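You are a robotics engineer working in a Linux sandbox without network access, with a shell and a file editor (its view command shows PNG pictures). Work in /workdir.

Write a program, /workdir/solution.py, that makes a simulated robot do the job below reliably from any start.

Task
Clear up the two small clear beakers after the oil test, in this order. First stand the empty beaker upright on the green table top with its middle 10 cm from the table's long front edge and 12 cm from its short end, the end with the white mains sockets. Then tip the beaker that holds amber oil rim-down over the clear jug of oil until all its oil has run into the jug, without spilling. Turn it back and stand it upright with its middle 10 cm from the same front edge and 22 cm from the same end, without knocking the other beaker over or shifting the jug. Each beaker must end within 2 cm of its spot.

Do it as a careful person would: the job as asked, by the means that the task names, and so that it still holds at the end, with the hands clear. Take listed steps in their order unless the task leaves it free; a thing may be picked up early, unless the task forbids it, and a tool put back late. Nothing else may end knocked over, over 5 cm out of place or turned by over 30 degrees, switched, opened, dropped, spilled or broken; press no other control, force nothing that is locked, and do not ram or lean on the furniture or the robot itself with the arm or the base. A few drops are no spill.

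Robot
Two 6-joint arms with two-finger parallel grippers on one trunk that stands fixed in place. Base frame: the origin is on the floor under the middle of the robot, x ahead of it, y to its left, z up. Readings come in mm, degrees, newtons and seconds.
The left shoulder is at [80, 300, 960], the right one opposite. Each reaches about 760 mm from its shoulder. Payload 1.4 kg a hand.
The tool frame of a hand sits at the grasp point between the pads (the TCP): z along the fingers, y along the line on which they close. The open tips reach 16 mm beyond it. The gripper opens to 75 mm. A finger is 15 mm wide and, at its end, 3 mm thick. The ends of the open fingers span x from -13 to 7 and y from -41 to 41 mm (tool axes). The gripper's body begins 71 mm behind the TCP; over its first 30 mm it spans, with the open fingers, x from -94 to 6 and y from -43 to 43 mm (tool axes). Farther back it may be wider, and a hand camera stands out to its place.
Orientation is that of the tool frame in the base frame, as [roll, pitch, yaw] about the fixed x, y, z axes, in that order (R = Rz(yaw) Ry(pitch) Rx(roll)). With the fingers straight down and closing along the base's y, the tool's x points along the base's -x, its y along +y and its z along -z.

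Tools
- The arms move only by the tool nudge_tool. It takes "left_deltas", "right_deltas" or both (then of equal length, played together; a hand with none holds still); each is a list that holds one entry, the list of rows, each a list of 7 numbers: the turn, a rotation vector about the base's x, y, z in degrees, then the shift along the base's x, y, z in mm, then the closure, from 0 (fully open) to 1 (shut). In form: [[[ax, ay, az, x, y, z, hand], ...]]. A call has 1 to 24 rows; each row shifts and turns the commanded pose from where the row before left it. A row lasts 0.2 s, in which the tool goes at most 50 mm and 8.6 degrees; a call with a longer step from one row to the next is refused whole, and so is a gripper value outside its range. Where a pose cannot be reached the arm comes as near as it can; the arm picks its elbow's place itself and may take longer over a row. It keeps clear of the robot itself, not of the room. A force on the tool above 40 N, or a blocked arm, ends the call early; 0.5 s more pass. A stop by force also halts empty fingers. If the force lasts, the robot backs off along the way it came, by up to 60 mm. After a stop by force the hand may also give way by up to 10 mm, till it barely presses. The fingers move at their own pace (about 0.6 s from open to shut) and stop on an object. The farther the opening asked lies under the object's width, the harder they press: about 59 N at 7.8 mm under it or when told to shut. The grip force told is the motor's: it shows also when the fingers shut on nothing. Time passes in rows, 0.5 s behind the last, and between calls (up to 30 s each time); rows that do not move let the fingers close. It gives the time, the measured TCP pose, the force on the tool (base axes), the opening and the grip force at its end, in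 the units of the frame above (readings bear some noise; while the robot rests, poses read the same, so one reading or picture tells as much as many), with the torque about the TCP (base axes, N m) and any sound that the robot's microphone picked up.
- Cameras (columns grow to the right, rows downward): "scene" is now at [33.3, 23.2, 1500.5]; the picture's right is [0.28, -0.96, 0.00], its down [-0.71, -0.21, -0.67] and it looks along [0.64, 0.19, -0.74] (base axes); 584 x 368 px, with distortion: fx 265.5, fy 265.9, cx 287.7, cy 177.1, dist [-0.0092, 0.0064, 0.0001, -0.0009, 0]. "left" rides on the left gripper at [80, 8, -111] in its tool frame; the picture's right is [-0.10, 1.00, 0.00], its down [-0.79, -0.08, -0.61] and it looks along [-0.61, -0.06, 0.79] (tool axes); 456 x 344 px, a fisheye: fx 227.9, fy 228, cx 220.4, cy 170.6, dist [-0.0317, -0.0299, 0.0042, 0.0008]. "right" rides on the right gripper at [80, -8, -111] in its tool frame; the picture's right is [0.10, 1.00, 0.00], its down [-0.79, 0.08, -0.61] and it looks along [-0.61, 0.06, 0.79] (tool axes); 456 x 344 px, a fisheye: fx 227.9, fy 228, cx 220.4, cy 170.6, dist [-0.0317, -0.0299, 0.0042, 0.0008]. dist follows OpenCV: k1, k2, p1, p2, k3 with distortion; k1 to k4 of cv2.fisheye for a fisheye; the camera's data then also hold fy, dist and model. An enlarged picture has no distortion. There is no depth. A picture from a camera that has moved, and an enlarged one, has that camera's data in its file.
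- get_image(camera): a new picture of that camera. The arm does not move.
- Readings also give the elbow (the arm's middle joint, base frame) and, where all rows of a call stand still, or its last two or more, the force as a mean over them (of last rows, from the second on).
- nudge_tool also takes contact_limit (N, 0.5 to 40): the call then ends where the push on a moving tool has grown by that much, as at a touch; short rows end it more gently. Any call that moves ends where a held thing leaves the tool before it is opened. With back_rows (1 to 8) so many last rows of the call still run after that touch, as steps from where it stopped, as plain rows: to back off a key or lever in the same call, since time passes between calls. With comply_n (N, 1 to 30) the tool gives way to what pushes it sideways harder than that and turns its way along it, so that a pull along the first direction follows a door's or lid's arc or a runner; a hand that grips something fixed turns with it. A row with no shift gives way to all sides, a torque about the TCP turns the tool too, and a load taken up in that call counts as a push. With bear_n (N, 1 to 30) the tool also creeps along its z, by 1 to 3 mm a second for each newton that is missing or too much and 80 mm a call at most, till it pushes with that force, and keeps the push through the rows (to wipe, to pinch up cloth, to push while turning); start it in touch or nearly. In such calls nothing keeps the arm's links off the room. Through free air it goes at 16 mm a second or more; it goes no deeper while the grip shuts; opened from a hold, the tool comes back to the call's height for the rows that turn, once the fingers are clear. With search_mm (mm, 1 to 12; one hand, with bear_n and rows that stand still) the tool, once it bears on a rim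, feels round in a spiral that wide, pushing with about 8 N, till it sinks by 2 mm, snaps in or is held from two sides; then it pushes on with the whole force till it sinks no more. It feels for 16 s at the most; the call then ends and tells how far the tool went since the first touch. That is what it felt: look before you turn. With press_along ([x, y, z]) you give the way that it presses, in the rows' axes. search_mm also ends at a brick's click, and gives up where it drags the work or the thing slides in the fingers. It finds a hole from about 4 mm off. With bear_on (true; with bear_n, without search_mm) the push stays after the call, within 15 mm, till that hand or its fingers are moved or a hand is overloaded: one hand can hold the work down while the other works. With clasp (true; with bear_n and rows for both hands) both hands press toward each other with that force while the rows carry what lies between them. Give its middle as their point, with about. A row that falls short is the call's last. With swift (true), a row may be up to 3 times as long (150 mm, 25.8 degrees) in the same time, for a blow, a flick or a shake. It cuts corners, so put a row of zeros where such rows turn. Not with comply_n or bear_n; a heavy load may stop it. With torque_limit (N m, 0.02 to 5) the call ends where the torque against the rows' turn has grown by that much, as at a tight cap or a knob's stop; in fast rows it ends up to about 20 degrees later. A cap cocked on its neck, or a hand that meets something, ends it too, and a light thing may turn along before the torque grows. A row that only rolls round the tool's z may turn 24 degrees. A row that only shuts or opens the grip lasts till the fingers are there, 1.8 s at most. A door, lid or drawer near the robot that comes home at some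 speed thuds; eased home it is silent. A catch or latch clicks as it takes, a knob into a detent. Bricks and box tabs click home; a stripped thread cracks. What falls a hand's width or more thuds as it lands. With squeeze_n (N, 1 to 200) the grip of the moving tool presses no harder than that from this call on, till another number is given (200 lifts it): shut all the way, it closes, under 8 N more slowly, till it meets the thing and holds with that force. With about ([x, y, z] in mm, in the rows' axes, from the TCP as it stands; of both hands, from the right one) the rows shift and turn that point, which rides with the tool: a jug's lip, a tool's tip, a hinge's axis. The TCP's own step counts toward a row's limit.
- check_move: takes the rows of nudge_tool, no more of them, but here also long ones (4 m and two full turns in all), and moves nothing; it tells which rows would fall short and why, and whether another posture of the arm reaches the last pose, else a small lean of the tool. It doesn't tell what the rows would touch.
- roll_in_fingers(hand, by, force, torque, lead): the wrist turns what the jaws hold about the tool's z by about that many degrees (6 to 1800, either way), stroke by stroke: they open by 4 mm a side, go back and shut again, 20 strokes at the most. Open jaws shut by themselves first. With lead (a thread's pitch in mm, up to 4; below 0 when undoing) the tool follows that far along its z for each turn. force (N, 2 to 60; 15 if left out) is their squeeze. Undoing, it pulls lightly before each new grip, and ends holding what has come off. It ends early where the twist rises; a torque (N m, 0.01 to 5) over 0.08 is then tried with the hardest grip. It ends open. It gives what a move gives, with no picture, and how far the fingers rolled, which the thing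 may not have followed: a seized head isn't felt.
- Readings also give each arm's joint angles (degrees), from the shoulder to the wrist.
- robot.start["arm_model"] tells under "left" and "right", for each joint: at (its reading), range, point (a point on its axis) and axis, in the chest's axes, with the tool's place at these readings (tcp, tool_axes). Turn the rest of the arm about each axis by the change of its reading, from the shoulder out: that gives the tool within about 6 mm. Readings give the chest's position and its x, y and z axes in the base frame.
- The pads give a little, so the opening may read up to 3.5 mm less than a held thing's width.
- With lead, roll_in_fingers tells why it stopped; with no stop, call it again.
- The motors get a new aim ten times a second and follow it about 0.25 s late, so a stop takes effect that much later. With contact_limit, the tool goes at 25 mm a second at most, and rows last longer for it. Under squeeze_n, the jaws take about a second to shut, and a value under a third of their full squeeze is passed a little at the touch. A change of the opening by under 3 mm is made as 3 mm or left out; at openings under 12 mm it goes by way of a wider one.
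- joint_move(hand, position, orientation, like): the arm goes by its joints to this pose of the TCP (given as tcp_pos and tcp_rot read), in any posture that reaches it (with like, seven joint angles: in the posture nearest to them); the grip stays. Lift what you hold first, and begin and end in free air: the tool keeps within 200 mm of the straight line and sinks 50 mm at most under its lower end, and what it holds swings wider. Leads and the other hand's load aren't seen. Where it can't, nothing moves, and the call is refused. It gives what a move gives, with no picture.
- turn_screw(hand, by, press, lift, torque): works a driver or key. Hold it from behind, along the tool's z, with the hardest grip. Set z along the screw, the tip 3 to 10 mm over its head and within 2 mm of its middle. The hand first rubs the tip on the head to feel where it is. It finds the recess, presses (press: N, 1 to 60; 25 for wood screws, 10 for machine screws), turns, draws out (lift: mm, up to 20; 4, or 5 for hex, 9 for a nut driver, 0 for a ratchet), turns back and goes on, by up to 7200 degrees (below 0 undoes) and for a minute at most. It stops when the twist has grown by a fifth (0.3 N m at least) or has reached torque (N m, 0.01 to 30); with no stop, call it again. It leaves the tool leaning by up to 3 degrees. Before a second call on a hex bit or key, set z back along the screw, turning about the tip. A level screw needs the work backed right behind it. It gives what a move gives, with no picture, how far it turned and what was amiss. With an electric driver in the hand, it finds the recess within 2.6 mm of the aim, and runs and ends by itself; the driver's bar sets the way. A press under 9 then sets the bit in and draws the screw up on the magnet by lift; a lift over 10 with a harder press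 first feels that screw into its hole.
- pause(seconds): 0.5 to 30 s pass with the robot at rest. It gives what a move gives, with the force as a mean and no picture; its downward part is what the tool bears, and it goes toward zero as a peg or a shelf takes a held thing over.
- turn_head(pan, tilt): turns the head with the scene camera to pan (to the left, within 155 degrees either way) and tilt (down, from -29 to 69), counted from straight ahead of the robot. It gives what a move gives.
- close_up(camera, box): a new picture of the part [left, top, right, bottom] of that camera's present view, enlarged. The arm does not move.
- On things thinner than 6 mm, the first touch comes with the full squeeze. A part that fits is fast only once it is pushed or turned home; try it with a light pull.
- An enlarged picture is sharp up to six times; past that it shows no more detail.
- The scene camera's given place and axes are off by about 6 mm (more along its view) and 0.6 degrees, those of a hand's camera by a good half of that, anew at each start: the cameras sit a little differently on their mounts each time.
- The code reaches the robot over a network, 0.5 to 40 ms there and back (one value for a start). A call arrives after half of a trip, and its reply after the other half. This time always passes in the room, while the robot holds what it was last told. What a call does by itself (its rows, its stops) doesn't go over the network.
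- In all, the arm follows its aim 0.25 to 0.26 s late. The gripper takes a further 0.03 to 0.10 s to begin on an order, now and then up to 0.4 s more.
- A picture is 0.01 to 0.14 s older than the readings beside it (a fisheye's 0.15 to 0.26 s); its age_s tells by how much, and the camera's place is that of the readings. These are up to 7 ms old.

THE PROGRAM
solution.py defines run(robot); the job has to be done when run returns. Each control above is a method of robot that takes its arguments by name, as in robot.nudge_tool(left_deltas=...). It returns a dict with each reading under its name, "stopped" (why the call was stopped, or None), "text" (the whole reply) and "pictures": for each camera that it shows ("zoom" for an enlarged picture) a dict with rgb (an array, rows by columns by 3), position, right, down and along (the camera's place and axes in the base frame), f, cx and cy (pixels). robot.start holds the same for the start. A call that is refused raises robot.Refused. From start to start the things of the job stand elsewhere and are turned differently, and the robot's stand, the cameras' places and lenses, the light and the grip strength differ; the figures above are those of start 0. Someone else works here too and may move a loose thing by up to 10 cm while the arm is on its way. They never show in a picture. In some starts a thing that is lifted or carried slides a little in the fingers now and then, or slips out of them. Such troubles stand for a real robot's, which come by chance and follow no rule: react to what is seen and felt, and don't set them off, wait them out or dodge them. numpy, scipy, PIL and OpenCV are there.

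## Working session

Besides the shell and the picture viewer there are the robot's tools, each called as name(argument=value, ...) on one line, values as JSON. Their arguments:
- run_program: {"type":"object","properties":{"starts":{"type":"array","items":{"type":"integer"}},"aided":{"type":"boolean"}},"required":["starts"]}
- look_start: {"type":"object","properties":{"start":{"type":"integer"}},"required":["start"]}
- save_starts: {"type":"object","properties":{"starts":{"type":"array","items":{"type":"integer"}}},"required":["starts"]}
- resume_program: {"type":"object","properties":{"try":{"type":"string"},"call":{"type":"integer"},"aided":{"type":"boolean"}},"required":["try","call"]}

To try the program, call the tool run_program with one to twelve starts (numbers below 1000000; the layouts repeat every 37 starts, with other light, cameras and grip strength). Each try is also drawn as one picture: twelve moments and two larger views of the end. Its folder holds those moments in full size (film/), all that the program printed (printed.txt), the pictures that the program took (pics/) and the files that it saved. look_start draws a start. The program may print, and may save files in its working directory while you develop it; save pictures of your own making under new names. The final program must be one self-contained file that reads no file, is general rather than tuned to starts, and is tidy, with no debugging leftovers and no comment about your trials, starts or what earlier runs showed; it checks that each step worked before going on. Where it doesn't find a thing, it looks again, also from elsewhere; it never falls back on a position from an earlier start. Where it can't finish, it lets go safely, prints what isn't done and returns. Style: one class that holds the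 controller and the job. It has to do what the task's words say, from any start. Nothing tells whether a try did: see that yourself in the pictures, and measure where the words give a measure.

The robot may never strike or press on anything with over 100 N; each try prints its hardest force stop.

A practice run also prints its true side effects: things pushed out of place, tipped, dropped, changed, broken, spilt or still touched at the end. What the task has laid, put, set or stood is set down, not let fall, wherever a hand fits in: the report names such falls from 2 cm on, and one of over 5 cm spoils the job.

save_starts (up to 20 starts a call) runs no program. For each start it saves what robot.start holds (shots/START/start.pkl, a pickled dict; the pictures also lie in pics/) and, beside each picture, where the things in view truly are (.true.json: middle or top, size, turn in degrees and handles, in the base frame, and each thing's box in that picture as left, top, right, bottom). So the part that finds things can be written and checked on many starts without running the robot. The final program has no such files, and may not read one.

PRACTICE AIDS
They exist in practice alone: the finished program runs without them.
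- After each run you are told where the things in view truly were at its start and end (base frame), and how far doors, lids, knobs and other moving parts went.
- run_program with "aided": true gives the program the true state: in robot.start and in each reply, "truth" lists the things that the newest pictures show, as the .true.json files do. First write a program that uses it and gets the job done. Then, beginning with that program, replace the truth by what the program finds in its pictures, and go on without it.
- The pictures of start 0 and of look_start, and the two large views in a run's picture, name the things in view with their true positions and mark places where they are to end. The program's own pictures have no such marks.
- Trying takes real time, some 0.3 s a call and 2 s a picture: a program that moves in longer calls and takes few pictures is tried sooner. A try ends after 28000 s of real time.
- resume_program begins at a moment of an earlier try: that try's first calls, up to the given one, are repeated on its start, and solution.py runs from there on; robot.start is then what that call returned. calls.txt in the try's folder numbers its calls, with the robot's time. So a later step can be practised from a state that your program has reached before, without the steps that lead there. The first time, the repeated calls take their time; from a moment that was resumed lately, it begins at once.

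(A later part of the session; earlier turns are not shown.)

```bash
cd /workdir && sed -n 400,730p solution.py; cat mk.sh; cat dev.py | head -120
```

```text
    def find_table(self):
        for pan, tilt in ((0, 50), (-20, 55), (20, 45), (-45, 55), (45, 50)):
            self.aim_head(pan, tilt)
            if self.rough_corner() and self.exact_corner(self.overview()):
                sight = unit(self.on_table(FREE_STRIP[0] / 2, FREE_STRIP[1] / 2) - self.view["position"])
                self.gaze = np.degrees([np.arctan2(sight[1], sight[0]) / 2, np.arcsin(-sight[2])])
                return
        raise self.Setback("the table's corner was not found")

    def vessels(self, picture, image, shape, faint):
        """Places on the free strip where the image shows such a vessel, with how well its outline matches."""
        places = self.on_table(*np.meshgrid(np.arange(20, FREE_STRIP[0], 3.0), np.arange(20, FREE_STRIP[1], 3.0)))
        eye, middle = picture["position"], shape[2] / 2 * UP
        edges = outward(picture, *outline(eye, places, shape, count=8), places[..., None, :] + middle)
        match = edge_sensor(cv2.GaussianBlur(image, (0, 0), 1.0), faint)(*edges).mean(-1)
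        sense = edge_sensor(image, 2 * faint)

        def model(spot):
            foot = np.r_[spot, TABLE_HEIGHT]
            return *outline(eye, foot, shape), foot + middle

        found = []
        while len(found) < 5 and match.max() > 0.4:
            place = places[np.unravel_index(match.argmax(), match.shape)]
            spot = fit_edges(picture, sense, model, place[:2], 10.0, (3, 2))[0]
            found.append((np.r_[spot, TABLE_HEIGHT], match.max()))
            match[np.linalg.norm(places - place, axis=-1) < 1.6 * shape[0]] = 0
        return found

    def sightings(self):
        """What may be the jug (place, match) and what a beaker (place, match, share of amber), best first."""
        picture = self.overview()
        shade = shades(picture)
        jugs = self.vessels(picture, np.minimum(shade["amber"], 0.7), JUG_OIL, 0.03)
        floor = 8 * UP + np.multiply.outer(24 * np.sqrt(np.linspace(0.05, 1, 6)), level(np.arange(0.0, 360.0, 15.0)))
        beakers = []
        for place, match in self.vessels(picture, shade["pale"], BEAKER, 0.006):
            oil = (sample(shade["amber"], project(picture, place + floor)) > 0.25).mean()
            if not jugs or jugs[0][1] < SURE or np.linalg.norm(place - jugs[0][0]) > JUG[0] + BEAKER[0] - 4:
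                beakers.append((place, match + 0.15 * oil, oil))
        return jugs, sorted(beakers, key=lambda beaker: -beaker[1])

    def find_handle(self):
        """Sees which way the jug's handle points, by the thin lines along its two sides."""
        headings = np.arange(0.0, 360.0)
        curve = interp1d(range(len(HANDLE)), HANDLE, axis=0)(np.linspace(0, len(HANDLE) - 1, 22))
        points = self.places["jug"] + curve[:, :1] * level(headings)[:, None] + curve[:, 1:] * UP
        picture = self.enlarge("scene", self.view, points, 5)
        sense = edge_sensor(shades(picture)["light"], 0.012)
        tangents = np.gradient(points, axis=1)
        across = unit(np.cross(tangents, points - picture["position"]))
        half = np.hypot(5, 8.7 * (across * level(headings + 90)[:, None]).sum(-1, keepdims=True))
        lines = np.abs([[sense(*outward(picture, points + side * (half + slack) * across, tangents, points))
                         for slack in np.linspace(-2, 2, 6)] for side in (1, -1)])
        match = lines.max(1).min(0).mean(1)
        if self.handle is None or match.max() > SURE + 0.1:
            self.handle = level(headings[match.argmax()])

    def survey(self):
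        """With the arms parked, finds the jug and both beakers, and sees which one holds oil."""
        for pan, tilt in (self.gaze, self.gaze + (15, -6), self.gaze + (-15, 6)):
            self.aim_head(pan, tilt)
            if not self.exact_corner(self.overview()):
                continue
            jugs, beakers = ([seen for seen in kind if seen[1] > SURE] for kind in self.sightings())
            if jugs and len(beakers) > 1:
                break
        else:
            raise self.Setback("the jug and two upright beakers were not found")
        beakers, _, oil = zip(*beakers[:2])
        if max(oil) > 0.4 or not self.places:
            swap = oil[0] > oil[1]
        else:
            apart = np.linalg.norm(np.array(beakers)[:, None] - [self.places[EMPTY], self.places[OILED]], axis=-1)
            swap = apart[0, 1] ** 2 + apart[1, 0] ** 2 < apart[0, 0] ** 2 + apart[1, 1] ** 2
        self.places = {"jug": jugs[0][0], EMPTY: beakers[int(swap)], OILED: beakers[1 - int(swap)]}
        self.oil_left = bool(max(oil) > 0.4 or not self.pours)
        self.find_handle()

    def hidden(self, place, radius):
        """Whether an arm may stand between the head's camera and a thing at that place."""
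        eye = self.view["position"]
        sight = unit(place + 30 * UP - eye)
        for hand, side in SIDE.items():
            tool, axes = self.pose(hand)
            joints = [tool + axes @ WRIST, self.state[hand + "_elbow"], np.multiply(ARM_ROOT, (1, side, 1))]
            arm = interp1d(range(3), joints, axis=0)(np.linspace(0, 2, 15))
            middles, radii = np.vstack([tool + HAND[:, :3] @ axes.T, arm]), np.r_[HAND[:, 3] + 10, np.full(15, 50)]
            if (np.linalg.norm(np.cross(middles - eye, sight), axis=1) < radii + radius).any():
                return True
        return False

    def anything_moved(self):
        """Looks past the arms at the things on the table, and notes the new places of those that were moved."""
        jugs, beakers = self.sightings()
        moved, self.in_sight = False, set()
        for name, place in self.places.items():
            seen, radius = (jugs, JUG[0]) if name == "jug" else (beakers, BEAKER[0])
            if any(np.linalg.norm(spot - place) < 10 for spot, *_ in seen):
                self.in_sight.add(name)
            if name in self.in_sight or self.holder and name == self.held:
                continue
            others, hidden = [other for key, other in self.places.items() if key != name], self.hidden(place, radius)
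            new = [spot for spot, match, *_ in seen  # a thing that is partly hidden seems a little shifted
                   if match > SURE and 35 * (hidden and match < SURE + 0.15) < np.linalg.norm(spot - place) < 140
                   and np.linalg.norm(np.subtract(others, spot), axis=1).min() > 2 * BEAKER[0]]
            if new:
                self.places[name] = new[0]
                if name == "jug":
                    self.find_handle()
            moved |= bool(new) or not hidden
        return moved

    # ---------------------------------------------------------------- the hands' cameras

    def hand_camera(self, hand):
        """That hand's camera in its tool frame."""
        picture, (place, axes) = self.robot.start["pictures"][hand], self.reading(hand)
        camera = {name: unit(picture[name] @ axes) for name in ("right", "down", "along")}
        return {**picture, **camera, "position": (picture["position"] - place) @ axes}

    def hand_picture(self, hand, points, margin):
        """An enlarged picture of these points, with its camera in the tool frame."""
        eye = self.eyes[hand]
        picture = self.enlarge(hand, eye, points, margin)
        return {**picture, **{name: eye[name] for name in ("position", "right", "down", "along")}}

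    def adjust_eye(self, hand):
        """Finds how the camera sits on its mount from where it shows the edges of the open fingers."""
        z = np.linspace(8.0, -40.0, 17)
        inner = np.stack([0.7 * z + 0.0005 * z ** 2 - 17.0, 0 * z + 37.5, z], -1)
        outer = np.stack([0 * z + 6.0, 42.9 - 0.2 * z + 0.0042 * z ** 2, z], -1)
        edges = np.array([inner, outer, inner * (1, -1, 1), outer * (1, -1, 1)])
        points, inside = edges.reshape(-1, 3), edges[[1, 0, 3, 2]].reshape(-1, 3)
        tangents = np.gradient(edges, axis=1).reshape(-1, 3)
        picture = self.hand_picture(hand, points, 20)
        sense = edge_sensor(-shades(picture)["light"], 0.06)
        shifts = grid((14, 1.75), (8, 1.0), (15, 3.0))[:, None]
        match = sense(*outward(picture, points + shifts, tangents, inside + shifts)).mean(-1)
        shift, seen = fit_edges(picture, sense, lambda shift: (points + shift, tangents, inside + shift),
                                shifts[match.argmax(), 0], 10.0, (4, 2.5))
        if seen.mean() > max(self.eye_quality[hand], 0.4):
            self.eye_quality[hand] = seen.mean()
            self.eyes[hand]["position"] = self.eyes[hand]["position"] - shift

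    def sight_beaker(self, hand, foot, axis, doubt, least=0.6, by_oil=False):
        """The foot and axis of a beaker in the tool frame, or None.

        They are sought within doubt of those given: ahead, sideways and up, and leaning ahead and sideways.
        """
        eye, frame, doubt = self.eyes[hand]["position"], beaker_frame(axis), np.array(doubt, float)
        pivot = foot + GRIP_HEIGHT * axis

        def placed(values):
            leaning = unit(axis + np.tan(np.radians(values[..., 3:])) @ frame[:2])
            return pivot + values[..., :3] @ frame - GRIP_HEIGHT * leaning, leaning

        def model(values, count=20):
            foot, axis = placed(values)
            base, wall = (outline(eye, foot + start * axis, (radius, radius, height), axis, count + more)
                          for (start, radius, height), more in zip(OIL_EDGES if by_oil else WALL_EDGES, (2, 0)))
            sides = np.r_[count:2 * count, 3 * count:4 * count]
            points, tangents = (np.concatenate([low[..., 1:count + 1, :], high[..., sides, :]], -2)
                                for low, high in zip(base, wall))
            return points, tangents, (foot + 20 * axis)[..., None, :]

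        def match(choices, count, step):
            return sense(*outward(picture, *model(choices, count)), step) @ np.repeat((0.6, 0.2, 0.2), count) / count

        def merit(choices, count, step):
            return match(choices, count, step) - 0.08 * np.minimum((choices / spread) ** 2, 1).sum(-1)

        spread = np.minimum(2 * doubt + (0, 0, 0, 12, 2), (12, 12, 15, 20, 20))
        steps = np.maximum(doubt / (9, 18, 18, 1e3, 1e3), (4, 1.5, 1.5, 6, 4))
        choices, nearby = grid(*zip(doubt, steps)), grid(*zip(np.minimum(doubt, 0.7 * steps), steps / 3))
        picture = self.hand_picture(hand, model(choices[::7] * (0.5, 1, 1, 1, 1), 3)[0], 12)
        sense = wall_sensor(picture, np.linalg.norm(foot - eye), by_oil)
        rough = np.concatenate([merit(part, 7, 1.4) for part in np.array_split(choices, 10)])
        fits = []
        for _ in range(10):
            guess = choices[rough.argmax()]
            rough[(np.abs(choices - guess) < 1.5 * steps).all(1)] = -np.inf
            guess = guess + nearby[merit(guess + nearby, 8, 0.7).argmax()]
            fits.append(fit_edges(picture, sense, model, guess, np.minimum(doubt / 4, 5), (6, 4, 3))[0])
        best = fits[merit(np.array(fits), 20, 0.8).argmax()]
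        return placed(best) if match(best, 20, 0.8) > least else None

    def missed_along(self, name):
        """The directions along which a hand's camera has missed that beaker where it stands now."""
        return [way for place, way in self.poor_views if np.linalg.norm(place - self.places[name]) < 12]

    def locate_hand(self, hand, name, first):
        """Corrects the hand's pose by where its camera shows a beaker that stands on the table."""
        place, axes = self.pose(hand)
        doubt = (45, 45, 40, 4, 8) if first else (54, 18, 15, 4, 5)
        misses = len(self.missed_along(name))
        sighted = self.sight_beaker(hand, (self.places[name] - place) @ axes, UP @ axes, doubt,
                                    max(0.6 - 0.05 * misses, 0.5))
        plausible = 16 if not first else np.inf if name in self.in_sight else 28 + 10 * misses
        if sighted is None or np.linalg.norm((place + axes @ sighted[0] - self.places[name])[:2]) > plausible:
            self.poor_views.append((self.places[name], level(self.stance(hand)[3])))
            raise self.Setback(f"the hand's camera does not show the {name} where it should be")
        foot, axis = sighted
        axes = turn(np.degrees(np.cross(axes @ axis, UP))) @ axes
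        read_place, read_axes = self.reading(hand)
        self.trim[hand] = axes.T @ read_axes
        self.offset[hand] = read_place + axes @ foot - self.places[name]

    def check_grasp(self):
        """Sees how the beaker sits in the fingers now; tells whether it was seen."""
        by_oil = self.held == OILED and not self.pours
        sighted = self.sight_beaker(self.holder, *self.grasp, (16, 1.5, 34, 24, 1.0), by_oil=by_oil)
        self.grasp = sighted or self.grasp
        return sighted is not None

    def firmly_held(self):
        """Whether the fingers are round the beaker's middle and well under its rim."""
        ahead, _, up = beaker_frame(self.grasp[1]) @ self.grasp[0]
        return abs(ahead) < 13 and -up < BEAKER[2] - 8

    # ---------------------------------------------------------------- planning

    def leeway(self, hand, places, axes):
        """Degrees that the tightest joint has left in these poses; 2 mm of stretch count as one."""
        x, y, z = np.moveaxis(axes @ self.trim[hand], -1, 0)
        wrist = places + self.offset[hand] + WRIST[0] * x + WRIST[2] * z - np.multiply(ARM_ROOT, (1, SIDE[hand], 1))
        out = unit(wrist * (1, 1, 0))
        across = np.cross(UP, out)
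        swing = (z * across).sum(-1)
        link = unit(z - swing[..., None] * across)
        pitch = np.arctan2((link * out).sum(-1), link[..., 2]) % (2 * np.pi)
        normal = np.cross(link, across)
        roll = np.arctan2((normal * y).sum(-1), -(normal * x).sum(-1))
        shoulder_offset, upper, fore, last = LINKS
        far = (wrist * out).sum(-1) - shoulder_offset - last * np.sin(pitch)
        high = wrist[..., 2] - last * np.cos(pitch)
        span = np.hypot(far, high)
        elbow = np.arccos(np.clip((span ** 2 - upper ** 2 - fore ** 2) / (2 * upper * fore), -1, 1))
        shoulder = np.arctan2(far, high) - np.arctan2(fore * np.sin(elbow), upper + fore * np.cos(elbow))
        elbow += np.radians(FOREARM_KINK)
        joints = np.degrees([shoulder, elbow, pitch - shoulder - elbow, np.arcsin(np.clip(swing, -1, 1)), roll])
        spare = [np.minimum(joint - low, high - joint) for joint, (low, high) in zip(joints, JOINT_RANGES)]
        return np.min([*spare, (upper + fore - span) / 2], axis=0)

    @staticmethod
    def balls(grasp):
        """The balls that cover the hand and the beaker in it, also if that slides."""
        if grasp is None:
            return HAND
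        foot, axis = grasp
        ring = BEAKER[1] * level(np.arange(0.0, 360.0, 30.0)) @ beaker_frame(axis)
        points = np.vstack([foot + ring + up * axis for up in (-LOWEST_HOLD - foot @ axis, 0, BEAKER[2])])
        return np.vstack([HAND, np.c_[points, np.ones(len(points))]])

    def obstacles(self, target):
        """Upright cylinders (middle, radius, top, gap to keep); huge ones stand for straight edges."""
        huge = 1e5
        cylinders = [((DECK[0] - huge, 0), huge, DECK[1], 4)]
        cylinders += [((ARM_ROOT[0], side * ARM_ROOT[1]), 72, ARM_ROOT[2] + 40, 4) for side in SIDE.values()]
        if self.corner is not None:
            cylinders.append((self.on_table(400, FREE_STRIP[1] + huge), huge, TABLE_HEIGHT + INSTRUMENT_HEIGHT, 4))
        for name, place in self.places.items():
            if name == "jug":
                top = TABLE_HEIGHT + JUG[2]
                cylinders += [(place + out * self.handle, radius, top, 8) for out, radius in JUG_PARTS]
            elif name != target:
                cylinders.append((place, BEAKER[1], TABLE_HEIGHT + BEAKER[2], 6))
        return cylinders

    def strain(self, hand, stances, target=None, grasp=None):
        """How tight these stances are for the joints and for the things round the hand; 1 is just bearable."""
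        places, axes = stance_pose(stances)
        balls = self.balls(grasp)
        middles = places[..., None, :] + balls[:, :3] @ np.swapaxes(axes, -1, -2)
        shortfalls = [2 * (3 - self.leeway(hand, places, axes))]
        for middle, radius, top, gap in self.obstacles(target):
            beside = np.hypot(middles[..., 0] - middle[0], middles[..., 1] - middle[1]) - radius
            above = middles[..., 2] - top
            apart = np.where(np.minimum(beside, above) > 0, np.hypot(beside, above), np.maximum(beside, above))
            shortfalls.append(gap - (apart - balls[:, 3]).min(-1))
        return np.exp(np.minimum(shortfalls, 200) / 10).sum(0)

    @staticmethod
    def stance_at(place, heading, back=0.0, up=0.0):
        """The stance that far behind and above the one in which a beaker at that place is gripped."""
        tool = place + (GRIP_HEIGHT + up) * UP - back * level(heading)
        rest = np.broadcast_arrays(heading, GRIP_SLANT, tool[..., 0])[:2]
        return np.concatenate([tool, np.stack(rest, -1)], -1)

    def best_heading(self, hand, name, place):
        """The strain and heading of the easiest way in to that beaker at that place (or at each of many)."""
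        headings = np.arange(-100.0, 101.0, 5.0)
        way = [self.stance_at(place[..., None, :], headings, back, up) for back, up in (*APPROACH, (0, 0))]
        strain = self.strain(hand, np.array(way), name).max(0) + 0.03 * (headings / 60) ** 2
        glare = self.edges[0]  # seen that way, the top shines
        dazzle = sum(0.6 * np.exp(7 * (level(headings) @ view - 1)) for view in [glare, *self.missed_along(name)])
        choice = (strain + dazzle + 100 * (strain > BEARABLE)).argmin(-1)
        return (strain + np.clip((BEARABLE - strain) / 2, 0, np.minimum(dazzle, 0.5))).min(-1), headings[choice]

    def route(self, hand, goal):
        """Stances that lead to the goal: an empty hand goes over everything, a beaker round it, low over the table."""
        start, loaded = self.stance(hand), hand == self.holder
        sides = grid((150, 50), (150, 50), (0, 1), (30, 30), (0, 1))
        vias = np.vstack([start, goal, (start + goal) / 2 + sides])
        floors = [TABLE_HEIGHT + GRIP_HEIGHT + lift for lift in (CARRY_HEIGHT, 125) if loaded] + [OVER_ALL[loaded]]
        ways = np.array([[start, start, via, via, goal, goal] for via in vias])
        ways = np.repeat(ways[None], len(floors), axis=0)
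        ways[:, :, 1:5, 2] = np.maximum.outer(floors, [start[2], start[2], goal[2], goal[2]])[:, None]
        ways = ways.reshape(-1, 6, 5)
        if not loaded:  # steeper fingers spare the wrist when the hand is high and near
            steeper = np.zeros((4, 1, 6, 5))
            steeper[:, 0, [1, 4], 4] = list(itertools.product((0, 20), repeat=2))
            ways = (ways + steeper).reshape(-1, 6, 5)
        steps = interp1d(np.arange(6), ways, axis=1)(np.r_[0:1:0.5, 1:2:0.125, 2:3:0.25, 3:4:0.125, 4:5.1:0.5])
        strain = self.strain(hand, steps, self.held if loaded else None, self.grasp if loaded else None)
        lengths = np.linalg.norm(np.diff(steps, axis=1), axis=-1)
        cost = strain[:, 1:-1].max(1) + strain.mean(1) + lengths.sum(1) / 3000
        if loaded:
            cost += (lengths * (steps[:, 1:, 2] > TABLE_HEIGHT + 100)).sum(1) / 1000
            cost += np.exp((45 - self.from_edges(steps[..., :3]).min((1, 2))) / 15)
        return ways[cost.argmin(), 1:]

    def travel(self, hand, goal):
        for _ in range(3):
            self.follow(hand, *stance_pose(self.route(hand, goal)), 0.6 if hand == self.holder else 1.2, slack=True)
            if np.linalg.norm(self.pose(hand)[0] - goal[:3]) < 45:
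                return
        raise self.Setback(f"the {hand} hand did not get where it should")

    def free_place(self, name):
#!/bin/sh
cd /workdir; cat src/[a-f]_*.py > solution.py
[ "$1" = final ] || cat dev.py $1 >> solution.py
python3 -m py_compile solution.py && wc -l solution.py


# ======== dev
import pickle,time,functools,traceback
np.set_printoptions(precision=1,suppress=True,linewidth=250)
DEV=dict(log=[],txt=[],depth=0,job=None,truth=None)
def sh(x):
    if isinstance(x,dict): return '{..}'
    if isinstance(x,np.ndarray): return str(np.round(x,2 if abs(x).max()<1.01 else 1).tolist()) if x.size<=6 else f'<{x.shape}>'
    if isinstance(x,(list,tuple)): return '('+','.join(sh(y) for y in x[:6])+')'
    if isinstance(x,float): return f'{x:.2f}'
    return str(x)
def say(*a): DEV['txt'].append('  '*DEV['depth']+' '.join(sh(x) for x in a))
def truths():
    return ' '.join(f"{t['name'][0].upper()}{t['centre'][:2]} z{t['foot_top_z']} t{t['tilt']}" for t in DEV['truth'] or [] if 'beaker' in t['name'] or 'jug' in t['name'])
class Proxy:
    def __init__(s,r): s.r=r; s.start=r.start; s.Refused=r.Refused
    def __getattr__(s,n):
        def f(**k):
            r=getattr(s.r,n)(**k); j=DEV['job']
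            if r.get('pictures'):
                DEV['truth']=r.get('truth')
                for c,p in r['pictures'].items():
                    q=dict(p); q['rgb']=cv2.imencode('.png',p['rgb'])[1]
                    DEV['log'].append(dict(cam=k.get('camera'),kind=c,pic=q,truth=r.get('truth'),ctx=list(DEV['stack']),state={a:b for a,b in j.state.items() if a not in('pictures','truth','text')},
                       me=pickle.loads(pickle.dumps({a:getattr(j,a) for a in('offset','trim','corner','edges','places','holder','held','grasp','handle','in_sight','poor_views')})),eyes={h:{a:b for a,b in e.items() if a!='rgb'} for h,e in j.eyes.items()}))
                    say('#',len(DEV['log'])-1,k.get('camera'),truths())
            if r.get("stopped") or "sound" in r.get("text","") or "short" in r.get("text",""): say("!!",r.get("stopped"),str([l for l in r["text"].split("\n") if "sound" in l or "short" in l]))
            if n=='nudge_tool':
                h='left' if 'left_deltas' in k else 'right'; d=np.array(k[h+'_deltas'][0])
                say('.',h[0],len(d),d[:,3:6].sum(0),'->',np.array(r[h+'_tcp_pos']),'op',r[h+'_opening'],'F',np.array(r[h+'_wrist_force']),'t',r['clock'])
            return r
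        return f
DEV['stack']=[]
_pour=BeakerJob.pour
def pour(s,*a):
    say('> pour'); DEV['stack'].append('pour')
    try: _pour(s,*a)
    finally: DEV['stack'].pop()
BeakerJob.pour=pour
def trace(n):
    g=getattr(BeakerJob,n)
    def f(s,*a,**k):
        say('>',n,*a); DEV['depth']+=1; DEV['stack'].append(n); t=time.process_time()
        try: r=g(s,*a,**k)
        except Exception as e: say('RAISE',repr(e)); raise
        finally: DEV['depth']-=1; DEV['stack'].pop()
        x=''
        if n=='locate_hand': x=sh(s.offset[a[0]])+' trim '+sh(turn_between(np.eye(3),s.trim[a[0]]))
        if n=='adjust_eye': x=sh(s.eyes[a[0]]['position'])+sh(s.eye_quality[a[0]])
        if n=='check_grasp': x=sh(s.grasp)
        if n in('survey','anything_moved'): x=' '.join(k[0]+sh(p[:2])+sh(s.from_edges(p)) for k,p in s.places.items())+' corner '+sh(s.corner)
        if n=='route': r0=r; say('<',n,*r0); return r
        if n=='vessels': say('<',n,*[f'{sh(p[:2])}{c:.2f}' for p,c in r]); return r
        if n=='pour_plans': say('<',n,*[f'{c:.1f}/{5*len(p)-5}' for c,p,a in r]); return r
        if n=='find_handle': x=sh(float(np.degrees(np.arctan2(s.handle[1],s.handle[0]))))+str([t['yaw'] for t in DEV['truth'] or [] if 'jug' in t['name']])
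        if r is not None or x: say('<',n,r,x,f'{time.process_time()-t:.1f}s')
        return r
    setattr(BeakerJob,n,f)
for n in 'park pick_up line_up set_down touch_down survey anything_moved locate_hand adjust_eye check_grasp route pour_plans find_handle find_table exact_corner best_hand vessels'.split(): trace(n)
_reach=BeakerJob.reach
def reach(s,h,*a):
    _reach(s,h,*a)
    pass
def peek(s,h):
    DEV['stack'].append('peek'); s.robot.get_image(camera=h); s.enlarge('scene',s.view,[s.places['jug']+d for d in([-130,0,0],[0,160,250],[0,-160,250],[130,0,300])],2); DEV['stack'].pop()
    P,R=s.pose(h); t=[t for t in DEV['truth'] or [] if t['name']=='spray beaker']; jg=[t for t in DEV['truth'] or [] if t['name']=='oil jug']
    if t and jg:
        a=R@s.grasp[1]; J=np.array(jg[0]['centre'])-14*level(float(jg[0]['yaw'])); J[2]=800
        say('PEEK tilt',float(np.degrees(np.arccos(a[2]))),t[0]['tilt'],'true-plan',(np.array(t[0]['centre'])-J)-(s.held_foot()+40*a-s.places['jug']),'dir',unit(a*[1,1,0]))
BeakerJob.reach=reach
def pause(s,seconds):
    j=DEV['job']; r=s.r.pause(seconds=seconds); peek(j,j.holder); return r
Proxy.pause=pause
def run(robot):
    j=DEV['job']=BeakerJob(Proxy(robot))
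    try: j.run()
    except Exception: print(traceback.format_exc()[-900:])
    open('dev.txt','w').write('\n'.join(DEV['txt'])+'\n'); pickle.dump(DEV['log'],open('log.pkl','wb'))
```

```bash
cd /workdir && ls -d runs/019_* runs/020_* runs/021_* runs/011_* runs/012_* runs/013_* runs/008_* | sed 's/runs\///' | tr '\n' ' '; echo; for d in 014_start90 014_start94 017_start90 017_start97; do echo "=== $d"; ls runs/$d; f=runs/$d/dev.txt; [ -f $f ] && { n=$(grep -n "slipped out\|left the tool" $f | head -1 | cut -d: -f1); sed -n "$((n>22?n-22:1)),$((n+22))p" $f | cut -c1-250; }; done
```

```text
008_start0 008_start1 008_start12 008_start13 008_start15 008_start18 008_start3 008_start32 008_start5 008_start6 008_start7 008_start8 011_start37 011_start44 011_start45 011_start50 011_start56 011_start62 011_start67 011_start71 012_start37 012_start40 012_start44 012_start50 012_start62 012_start69 013_start37 013_start40 013_start44 013_start50 013_start62 013_start69 019_start100 019_start103 019_start105 019_start107 019_start108 019_start109 019_start110 019_start62 019_start90 019_start95 020_start108 020_start111 020_start112 020_start113 020_start114 020_start115 020_start116 020_start117 020_start118 020_start119 020_start120 020_start121 021_start122 021_start123 021_start124 021_start125 021_start126 021_start127 021_start128 021_start129 021_start130 021_start131 021_start132 021_start133 
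=== 014_start90
calls.txt
dev.txt
film
film.png
log.pkl
pics
printed.txt
solution.py
    # 32 left G[489.0, -199.0] z[800.0, 880.0] t0 S[470.0, 208.0] z[800.0, 880.0] t0 O[520.0, 365.0] z[800.0, 945.0] t0
  < locate_hand None [-4.8, 1.9, 11.2] trim [-2.7, -5.1, 4.5] 0.4s
  . l 3 [18.7, -11.8, 0.8] -> [468.7, 206.4, 862.2] op 75.00 F [-2.9, 1.0, 2.2] t 96.70
  . l 7 [0.0, 0.0, 0.0] -> [469.5, 205.3, 862.9] op 69.90 F [-2.4, -0.6, 2.1] t 99.00
  . l 4 [-0.8, 1.1, 29.3] -> [463.5, 206.1, 882.9] op 69.90 F [0.7, 0.3, -3.4] t 100.30
  . l 2 [5.2, 0.3, 9.3] -> [467.1, 206.1, 890.9] op 69.90 F [1.0, 0.4, -3.0] t 101.20
  > check_grasp
    # 33 left G[489.0, -199.0] z[800.0, 880.0] t0 S[468.0, 209.0] z[826.0, 907.0] t1 O[520.0, 365.0] z[800.0, 945.0] t0
  < check_grasp True ([44.2, -0.6, 26.9],[-0.87, 0.01, -0.49]) 0.4s
> pour
  > anything_moved
    # 34 scene G[489.0, -199.0] z[800.0, 880.0] t0 S[468.0, 209.0] z[826.0, 907.0] t1 O[520.0, 365.0] z[800.0, 945.0] t0
    > vessels {..} <(372, 584)> (46.50,47.50,39.00) 0.03
    < vessels
    > vessels {..} <(372, 584)> (33.50,35.80,78.00) 0.01
    < vessels [492.5, -202.8]0.86 [497.3, 225.9]0.52 [415.0, -61.8]0.40
  < anything_moved False j[515.2, 370.7][691.8, 131.4] e[492.7, -202.7][118.3, 110.4] o[474.7, 202.9][523.8, 91.3] corner [381.9, -320.4, 800.0] 0.5s
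  > pour_plans left ([44.2, -0.6, 26.9],[-0.87, 0.01, -0.49])
  < pour_plans 1.2/145 1.5/140 1.7/145 1.8/135 2.0/140 2.3/135 2.5/130 3.0/130 3.8/135 4.4/130 5.2/130 6.0/125 6.4/135 6.9/130 7.8/130 8.5/120
  > route left [516.2, 321.6, 1059.0, 48.0, 30.0]
  < route [471.9, 204.2, 898.0, -30.0, 31.1] [494.1, 212.9, 898.0, 39.0, 30.5] [494.1, 212.9, 1059.0, 39.0, 30.5] [516.2, 321.6, 1059.0, 48.0, 30.0] [516.2, 321.6, 1059.0, 48.0, 30.0]
  . l 19 [19.2, 7.6, 18.3] -> [490.5, 212.5, 916.1] op 69.90 F [-2.2, 3.2, -0.2] t 107.20
  !! stopped in row 9 (left hand): the held thing left the tool; the commanded pose is now the measured one ()
  . l 19 [21.0, 111.0, 154.1] -> [496.7, 215.4, 1011.4] op 16.40 F [3.0, -2.7, 1.1] t 110.50
  RAISE Setback('the oil beaker slipped out of the fingers')
> park left
  . l 7 [0.0, 0.0, 0.0] -> [496.5, 214.5, 1011.4] op 75.00 F [-0.7, 0.2, 0.1] t 112.80
  > route left [200.0, 560.0, 1040.0, 60.0, 50.0]
  < route [501.3, 212.6, 1010.0, 39.2, 29.3] [200.0, 560.0, 1010.0, 60.0, 50.0] [200.0, 560.0, 1040.0, 60.0, 50.0] [200.0, 560.0, 1040.0, 60.0, 50.0] [200.0, 560.0, 1040.0, 60.0, 50.0]
  . l 15 [-301.3, 347.4, 39.8] -> [190.9, 560.9, 1049.9] op 75.00 F [-0.2, -3.4, -2.4] t 116.40
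> park right
> survey
  # 35 scene G[489.0, -199.0] z[800.0, 880.0] t0 S[601.0, 175.0] z[784.0, 886.0] t88 O[520.0, 365.0] z[800.0, 945.0] t0
  # 36 scene G[489.0, -199.0] z[800.0, 880.0] t0 S[601.0, 175.0] z[784.0, 886.0] t88 O[520.0, 365.0] z[800.0, 945.0] t0
  > exact_corner {..}
  < exact_corner True  0.0s
  # 37 scene G[489.0, -199.0] z[800.0, 880.0] t0 S[601.0, 175.0] z[784.0, 886.0] t88 O[520.0, 365.0] z[800.0, 945.0] t0
  > vessels {..} <(372, 584)> (46.50,47.50,39.00) 0.03
  < vessels [515.3, 370.5]0.91 [631.1, 195.6]0.41 [657.2, 78.7]0.41
  > vessels {..} <(372, 584)> (33.50,35.80,78.00) 0.01
  < vessels [492.7, -202.8]0.86 [631.0, 161.6]0.52 [573.4, 167.7]0.44 [433.4, 403.5]0.43 [509.6, 354.3]0.40
  # 38 scene G[489.0, -199.0] z[800.0, 880.0] t0 S[601.0, 175.0] z[784.0, 886.0] t88 O[520.0, 365.0] z[800.0, 945.0] t0
  # 39 scene G[489.0, -199.0] z[800.0, 880.0] t0 S[601.0, 175.0] z[784.0, 886.0] t88 O[520.0, 365.0] z[800.0, 945.0] t0
  > exact_corner {..}
  < exact_corner True  0.0s
=== 014_start94
calls.txt
dev.txt
film
film.png
log.pkl
pics
printed.txt
solution.py
  > locate_hand left oil beaker 15.00
    # 54 left G[429.0, -243.0] z[800.0, 880.0] t0 S[396.0, -88.0] z[800.0, 880.0] t0 O[440.0, 147.0] z[800.0, 945.0] t0
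  < locate_hand None [12.5, -5.0, -3.3] trim [0.0, 1.5, -0.1] 0.4s
  . l 4 [22.4, -9.4, 0.8] -> [406.9, -89.0, 853.6] op 75.00 F [-2.2, 3.7, 0.2] t 134.90
  . l 2 [-2.8, 2.0, -3.9] -> [404.1, -87.6, 850.0] op 75.00 F [-1.1, 0.9, 0.1] t 135.90
  . l 7 [0.0, 0.0, 0.0] -> [404.4, -87.5, 849.7] op 68.50 F [-1.5, 2.0, 0.7] t 138.20
  . l 4 [-0.3, -0.1, 30.3] -> [400.2, -82.0, 862.1] op 68.50 F [-0.2, 1.0, -3.1] t 139.50
  . l 3 [3.9, -5.6, 17.9] -> [403.6, -85.4, 878.4] op 69.20 F [-2.2, 3.2, -3.6] t 140.60
  > check_grasp
    # 55 left G[429.0, -243.0] z[800.0, 880.0] t0 S[403.0, -89.0] z[794.0, 903.0] t19 O[440.0, 147.0] z[800.0, 945.0] t0
  < check_grasp True ([50.2, -0.2, 53.4],[-0.65, 0.02, -0.76]) 0.4s
> pour
  > anything_moved
    # 56 scene G[429.0, -243.0] z[800.0, 880.0] t0 S[403.0, -90.0] z[794.0, 903.0] t19 O[440.0, 147.0] z[800.0, 945.0] t0
    > vessels {..} <(372, 584)> (46.50,47.50,39.00) 0.03
    < vessels
    > vessels {..} <(372, 584)> (33.50,35.80,78.00) 0.01
    < vessels [427.1, -238.9]0.88 [415.3, -115.2]0.52 [435.2, -48.9]0.49 [487.4, -66.3]0.43 [354.7, -38.3]0.42
  < anything_moved False j[430.7, 169.6][532.1, 106.8] e[426.5, -238.8][123.6, 102.2] o[391.6, -82.0][280.6, 67.5] corner [324.4, -363.0, 800.0] 0.6s
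> set_down
  > route left [514.1, -52.0, 898.0, -10.0, 30.0]
  < route [391.1, -80.4, 898.0, -25.0, 30.7] [391.1, -80.4, 898.0, -25.0, 30.7] [391.1, -80.4, 898.0, -25.0, 30.7] [514.1, -52.0, 898.0, -10.0, 30.0] [514.1, -52.0, 898.0, -10.0, 30.0]
  !! stopped in row 9 (left hand): the held thing left the tool; the commanded pose is now the measured one ()
  . l 9 [123.0, 28.4, 16.3] -> [528.0, -63.8, 909.2] op 55.50 F [-1.8, 0.5, 2.0] t 144.50
  RAISE Setback('the left arm was stopped: stopped in row 9 (left hand): the held thing left the tool; the commanded pose is now the measured one')
> pour
  > anything_moved
    # 57 scene G[429.0, -243.0] z[800.0, 880.0] t0 S[527.0, -54.0] z[800.0, 880.0] t0 O[440.0, 147.0] z[800.0, 945.0] t0
    > vessels {..} <(372, 584)> (46.50,47.50,39.00) 0.03
    < vessels [430.3, 171.7]0.55
    > vessels {..} <(372, 584)> (33.50,35.80,78.00) 0.01
    < vessels [427.1, -238.8]0.87 [358.0, -97.3]0.57 [413.2, -99.7]0.44 [552.9, -61.0]0.44 [414.6, 157.5]0.41
  < anything_moved False j[430.7, 169.6][532.1, 106.8] e[426.5, -238.8][123.6, 102.2] o[391.6, -82.0][280.6, 67.5] corner [324.4, -363.0, 800.0] 0.5s
> set_down
  > route left [514.1, -52.0, 898.0, -10.0, 30.0]
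  < route [515.5, -58.8, 912.5, -10.6, 28.2] [515.5, -58.8, 912.5, -10.6, 28.2] [515.5, -58.8, 898.0, -10.6, 28.2] [514.1, -52.0, 898.0, -10.0, 30.0] [514.1, -52.0, 898.0, -10.0, 30.0]
  . l 3 [-1.4, 6.8, -14.5] -> [525.6, -60.0, 903.1] op 0.00 F [3.9, -3.9, 1.1] t 146.70
  RAISE Setback('the oil beaker slipped out of the fingers')
> park left
  . l 7 [0.0, 0.0, 0.0] -> [525.1, -60.5, 902.8] op 75.00 F [-0.4, -0.2, 0.0] t 149.40
  . l 10 [-97.9, 18.4, 60.3] -> [430.9, -40.8, 953.1] op 75.00 F [3.2, -2.1, 0.3] t 152.00
  > route left [200.0, 560.0, 1040.0, 60.0, 50.0]
  < route [418.4, -35.8, 1010.0, -10.2, 29.8] [418.4, -35.8, 1010.0, -10.2, 29.8] [418.4, -35.8, 1040.0, -10.2, 29.8] [200.0, 560.0, 1040.0, 60.0, 50.0] [200.0, 560.0, 1040.0, 60.0, 50.0]
  . l 21 [-218.4, 595.8, 83.6] -> [209.4, 554.9, 1036.1] op 75.00 F [-0.3, -2.4, -1.9] t 156.70
> park right
=== 017_start90
calls.txt
dev.txt
film
film.png
log.pkl
pics
printed.txt
solution.py
  < locate_hand None [-7.2, -11.1, 16.8] trim [-1.8, -4.2, 3.4] 0.9s
  . l 4 [15.3, -16.4, -10.3] -> [525.0, -84.6, 871.0] op 75.00 F [-3.3, 3.7, 1.3] t 218.70
  . l 2 [1.2, -2.0, -1.2] -> [527.7, -88.4, 872.8] op 75.00 F [-2.5, 3.9, 0.8] t 219.60
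  . l 2 [-1.5, 1.8, -3.0] -> [526.5, -87.4, 870.1] op 75.00 F [-3.7, 2.5, 0.4] t 220.60
  > locate_hand left oil beaker False
    # 59 left G[480.0, -197.0] z[800.0, 880.0] t0 S[556.0, -94.0] z[800.0, 880.0] t0 O[520.0, 365.0] z[800.0, 945.0] t0
  < locate_hand None [-8.5, -10.3, 17.1] trim [-1.8, -4.1, 3.3] 0.9s
  . l 2 [9.1, -7.4, -0.0] -> [534.5, -94.0, 869.5] op 75.00 F [-4.1, 3.7, 0.8] t 222.30
  > locate_hand left oil beaker False
    # 60 left G[480.0, -197.0] z[800.0, 880.0] t0 S[556.0, -94.0] z[800.0, 880.0] t0 O[520.0, 365.0] z[800.0, 945.0] t0
  < locate_hand None [-8.4, -10.4, 17.2] trim [-1.7, -4.1, 3.1] 0.9s
  . l 3 [18.1, -15.0, 0.7] -> [554.6, -108.7, 872.3] op 75.00 F [-5.2, 4.8, 1.1] t 224.30
  . l 2 [-2.0, -0.3, -2.1] -> [553.7, -109.3, 871.2] op 75.00 F [-3.5, 2.0, 0.7] t 225.20
  . l 6 [0.0, 0.0, 0.0] -> [553.5, -109.6, 871.1] op 69.10 F [-2.9, 2.9, 1.0] t 227.20
  . l 4 [0.2, 0.3, 30.1] -> [548.8, -106.1, 874.4] op 69.10 F [0.8, 0.0, -2.4] t 228.50
  . l 4 [4.9, -3.2, 26.8] -> [553.3, -110.0, 900.7] op 69.10 F [-2.5, 3.5, -2.0] t 229.80
  > check_grasp
    # 61 left G[480.0, -197.0] z[800.0, 880.0] t0 S[555.0, -95.0] z[828.0, 909.0] t0 O[520.0, 365.0] z[800.0, 945.0] t0
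  < check_grasp True ([47.0, -0.1, 26.0],[-0.87, 0.0, -0.49]) 0.3s
> set_down
  > route left [482.4, -100.9, 898.0, -80.0, 30.0]
  < route [561.7, -99.6, 898.0, -40.1, 30.2] [522.1, -50.3, 898.0, -60.0, 30.1] [522.1, -50.3, 898.0, -60.0, 30.1] [482.4, -100.9, 898.0, -80.0, 30.0] [482.4, -100.9, 898.0, -80.0, 30.0]
  !! stopped in row 11 (left hand): the held thing left the tool; the commanded pose is now the measured one ()
  . l 13 [-79.3, -1.3, 14.5] -> [485.6, -101.9, 939.4] op 0.00 F [-1.7, 0.7, -0.6] t 233.80
  RAISE Setback('the oil beaker slipped out of the fingers')
> park left
  . l 6 [0.0, 0.0, 0.0] -> [485.5, -102.0, 939.4] op 75.00 F [-0.4, 0.9, -1.2] t 235.90
  > route left [200.0, 560.0, 1040.0, 60.0, 50.0]
  < route [493.9, -91.6, 1010.0, -74.9, 27.3] [397.0, 134.2, 1010.0, -37.4, 38.7] [397.0, 134.2, 1040.0, -37.4, 38.7] [200.0, 560.0, 1040.0, 60.0, 50.0] [200.0, 560.0, 1040.0, 60.0, 50.0]
  . l 13 [-122.3, 280.6, 117.8] -> [365.8, 174.5, 1057.4] op 75.00 F [2.6, -1.7, 4.2] t 239.20
  . l 13 [-174.2, 375.1, -0.2] -> [188.6, 551.9, 1052.5] op 75.00 F [-0.6, -1.8, -2.5] t 242.30
> park right
> survey
  # 62 scene G[480.0, -200.0] z[800.0, 880.0] t0 S[511.0, -124.0] z[785.0, 885.0] t88 O[520.0, 365.0] z[800.0, 945.0] t0
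  # 63 scene G[480.0, -200.0] z[800.0, 880.0] t0 S[511.0, -124.0] z[785.0, 885.0] t88 O[520.0, 365.0] z[800.0, 945.0] t0
  > exact_corner {..}
  < exact_corner True  0.0s
  # 64 scene G[480.0, -200.0] z[800.0, 880.0] t0 S[511.0, -124.0] z[785.0, 885.0] t88 O[520.0, 365.0] z[800.0, 945.0] t0
  > vessels {..} <(372, 584)> (46.50,47.50,39.00) 0.03
  < vessels [515.3, 370.8]0.91
  > vessels {..} <(372, 584)> (33.50,35.80,78.00) 0.01
  < vessels [484.6, -204.3]0.77 [487.6, -117.0]0.54 [509.3, 353.6]0.48 [447.7, 402.5]0.43
  # 65 scene G[480.0, -200.0] z[800.0, 880.0] t0 S[511.0, -124.0] z[785.0, 885.0] t88 O[520.0, 365.0] z[800.0, 945.0] t0
  # 66 scene G[480.0, -200.0] z[800.0, 880.0] t0 S[511.0, -124.0] z[785.0, 885.0] t88 O[520.0, 365.0] z[800.0, 945.0] t0
  > exact_corner {..}
=== 017_start97
calls.txt
dev.txt
film
film.png
log.pkl
pics
printed.txt
solution.py
    > vessels {..} <(372, 584)> (33.50,35.80,78.00) 0.01
    < vessels [490.1, -204.1]0.82 [419.1, -56.4]0.44 [582.7, 290.4]0.44 [649.9, 407.7]0.43
  < anything_moved False j[551.0, 377.1][695.4, 166.6] e[490.0, -203.8][114.7, 103.7] o[491.3, 217.3][535.9, 106.3] corner [386.7, -318.8, 800.0] 0.5s
  . l 14 [-1.9, -6.1, -0.3] -> [544.7, 319.4, 1058.8] op 69.80 F [0.6, 0.5, 0.8] t 104.00
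  # 31 left G[481.0, -206.0] z[800.0, 880.0] t0 S[543.0, 311.0] z[990.0, 1113.0] t43 O[528.0, 362.0] z[800.0, 945.0] t0
  # 32 scene G[481.0, -206.0] z[800.0, 880.0] t0 S[543.0, 311.0] z[990.0, 1113.0] t43 O[528.0, 362.0] z[800.0, 945.0] t0
  PEEK tilt 42.59 43 true-plan [-0.3, 3.1, -1.5] dir [-0.07, 1.0, 0.0]
  . l 17 [1.1, 6.9, -45.6] -> [546.6, 325.6, 1010.2] op 69.10 F [-1.4, -1.2, 0.0] t 108.00
  . l 17 [-0.8, 21.3, 33.3] -> [545.9, 344.0, 1044.3] op 68.90 F [-0.9, -1.5, 0.1] t 111.90
  . l 16 [-0.2, 24.1, 31.7] -> [547.3, 368.8, 1078.9] op 68.90 F [-3.6, -0.2, 1.6] t 115.60
  # 33 left G[481.0, -206.0] z[800.0, 880.0] t0 S[542.0, 360.0] z[1028.0, 1151.0] t138 O[528.0, 362.0] z[800.0, 945.0] t0
  # 34 scene G[481.0, -206.0] z[800.0, 880.0] t0 S[542.0, 360.0] z[1028.0, 1151.0] t138 O[528.0, 362.0] z[800.0, 945.0] t0
  PEEK tilt 138.30 138 true-plan [-2.8, 3.2, -4.7] dir [0.05, 1.0, -0.0]
  # 35 left G[481.0, -206.0] z[800.0, 880.0] t0 S[542.0, 360.0] z[1027.0, 1151.0] t138 O[528.0, 362.0] z[800.0, 945.0] t0
  # 36 scene G[481.0, -206.0] z[800.0, 880.0] t0 S[542.0, 360.0] z[1027.0, 1151.0] t138 O[528.0, 362.0] z[800.0, 945.0] t0
  PEEK tilt 138.30 138 true-plan [-2.8, 3.2, -4.7] dir [0.05, 1.0, -0.0]
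  . l 18 [-1.5, -46.4, -60.1] -> [545.1, 325.9, 1005.3] op 68.90 F [-1.5, -0.9, -3.2] t 130.30
  . l 18 [0.7, -3.6, 48.8] -> [546.2, 321.8, 1057.9] op 68.90 F [3.9, -0.7, 1.1] t 134.40
> set_down
  > route left [486.0, -98.6, 898.0, -70.0, 30.0]
  < route [552.6, 330.0, 1062.8, 43.9, 29.0] [569.3, 215.7, 1062.8, 16.9, 29.5] [569.3, 215.7, 898.0, 16.9, 29.5] [486.0, -98.6, 898.0, -70.0, 30.0] [486.0, -98.6, 898.0, -70.0, 30.0]
  . l 22 [2.1, -169.1, -164.8] -> [545.2, 152.8, 892.7] op 68.90 F [3.6, -1.7, -0.9] t 139.80
  !! stopped in row 9 (left hand): the held thing left the tool; the commanded pose is now the measured one ()
  . l 21 [-65.7, -259.5, 0.4] -> [520.1, 50.0, 901.9] op 0.00 F [-0.4, 0.8, 0.1] t 142.40
  RAISE Setback('the oil beaker slipped out of the fingers')
> park left
  . l 6 [0.0, 0.0, 0.0] -> [520.1, 50.1, 901.9] op 74.40 F [-0.3, -0.3, -0.2] t 144.50
  . l 10 [-89.2, 45.2, 60.0] -> [434.4, 92.1, 961.2] op 74.40 F [3.1, -1.2, 0.7] t 147.00
  > route left [200.0, 560.0, 1040.0, 60.0, 50.0]
  < route [440.8, 100.3, 1010.0, -27.2, 28.5] [320.4, 380.1, 1010.0, 46.4, 39.2] [320.4, 380.1, 1040.0, 46.4, 39.2] [200.0, 560.0, 1040.0, 60.0, 50.0] [200.0, 560.0, 1040.0, 60.0, 50.0]
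  . l 20 [-240.8, 459.7, 73.9] -> [185.7, 550.5, 1028.9] op 74.40 F [-0.5, -4.3, -3.0] t 151.60
> park right
> survey
  # 37 scene G[481.0, -206.0] z[800.0, 880.0] t0 S[531.0, 81.0] z[800.0, 880.0] t0 O[528.0, 362.0] z[800.0, 945.0] t0
  # 38 scene G[481.0, -206.0] z[800.0, 880.0] t0 S[531.0, 81.0] z[800.0, 880.0] t0 O[528.0, 362.0] z[800.0, 945.0] t0
  > exact_corner {..}
  < exact_corner True  0.0s
  # 39 scene G[481.0, -206.0] z[800.0, 880.0] t0 S[531.0, 81.0] z[800.0, 880.0] t0 O[528.0, 362.0] z[800.0, 945.0] t0
  > vessels {..} <(372, 584)> (46.50,47.50,39.00) 0.03
  < vessels [552.5, 378.0]0.87
  > vessels {..} <(372, 584)> (33.50,35.80,78.00) 0.01
  < vessels [540.5, 87.1]0.94 [490.1, -204.0]0.80 [419.0, -56.0]0.45 [536.0, 355.4]0.44 [477.5, 83.8]0.40
  > find_handle
    # 40 scene G[481.0, -206.0] z[800.0, 880.0] t0 S[531.0, 81.0] z[800.0, 880.0] t0 O[528.0, 362.0] z[800.0, 945.0] t0
  < find_handle None -162.00[-162.0] 0.0s
```

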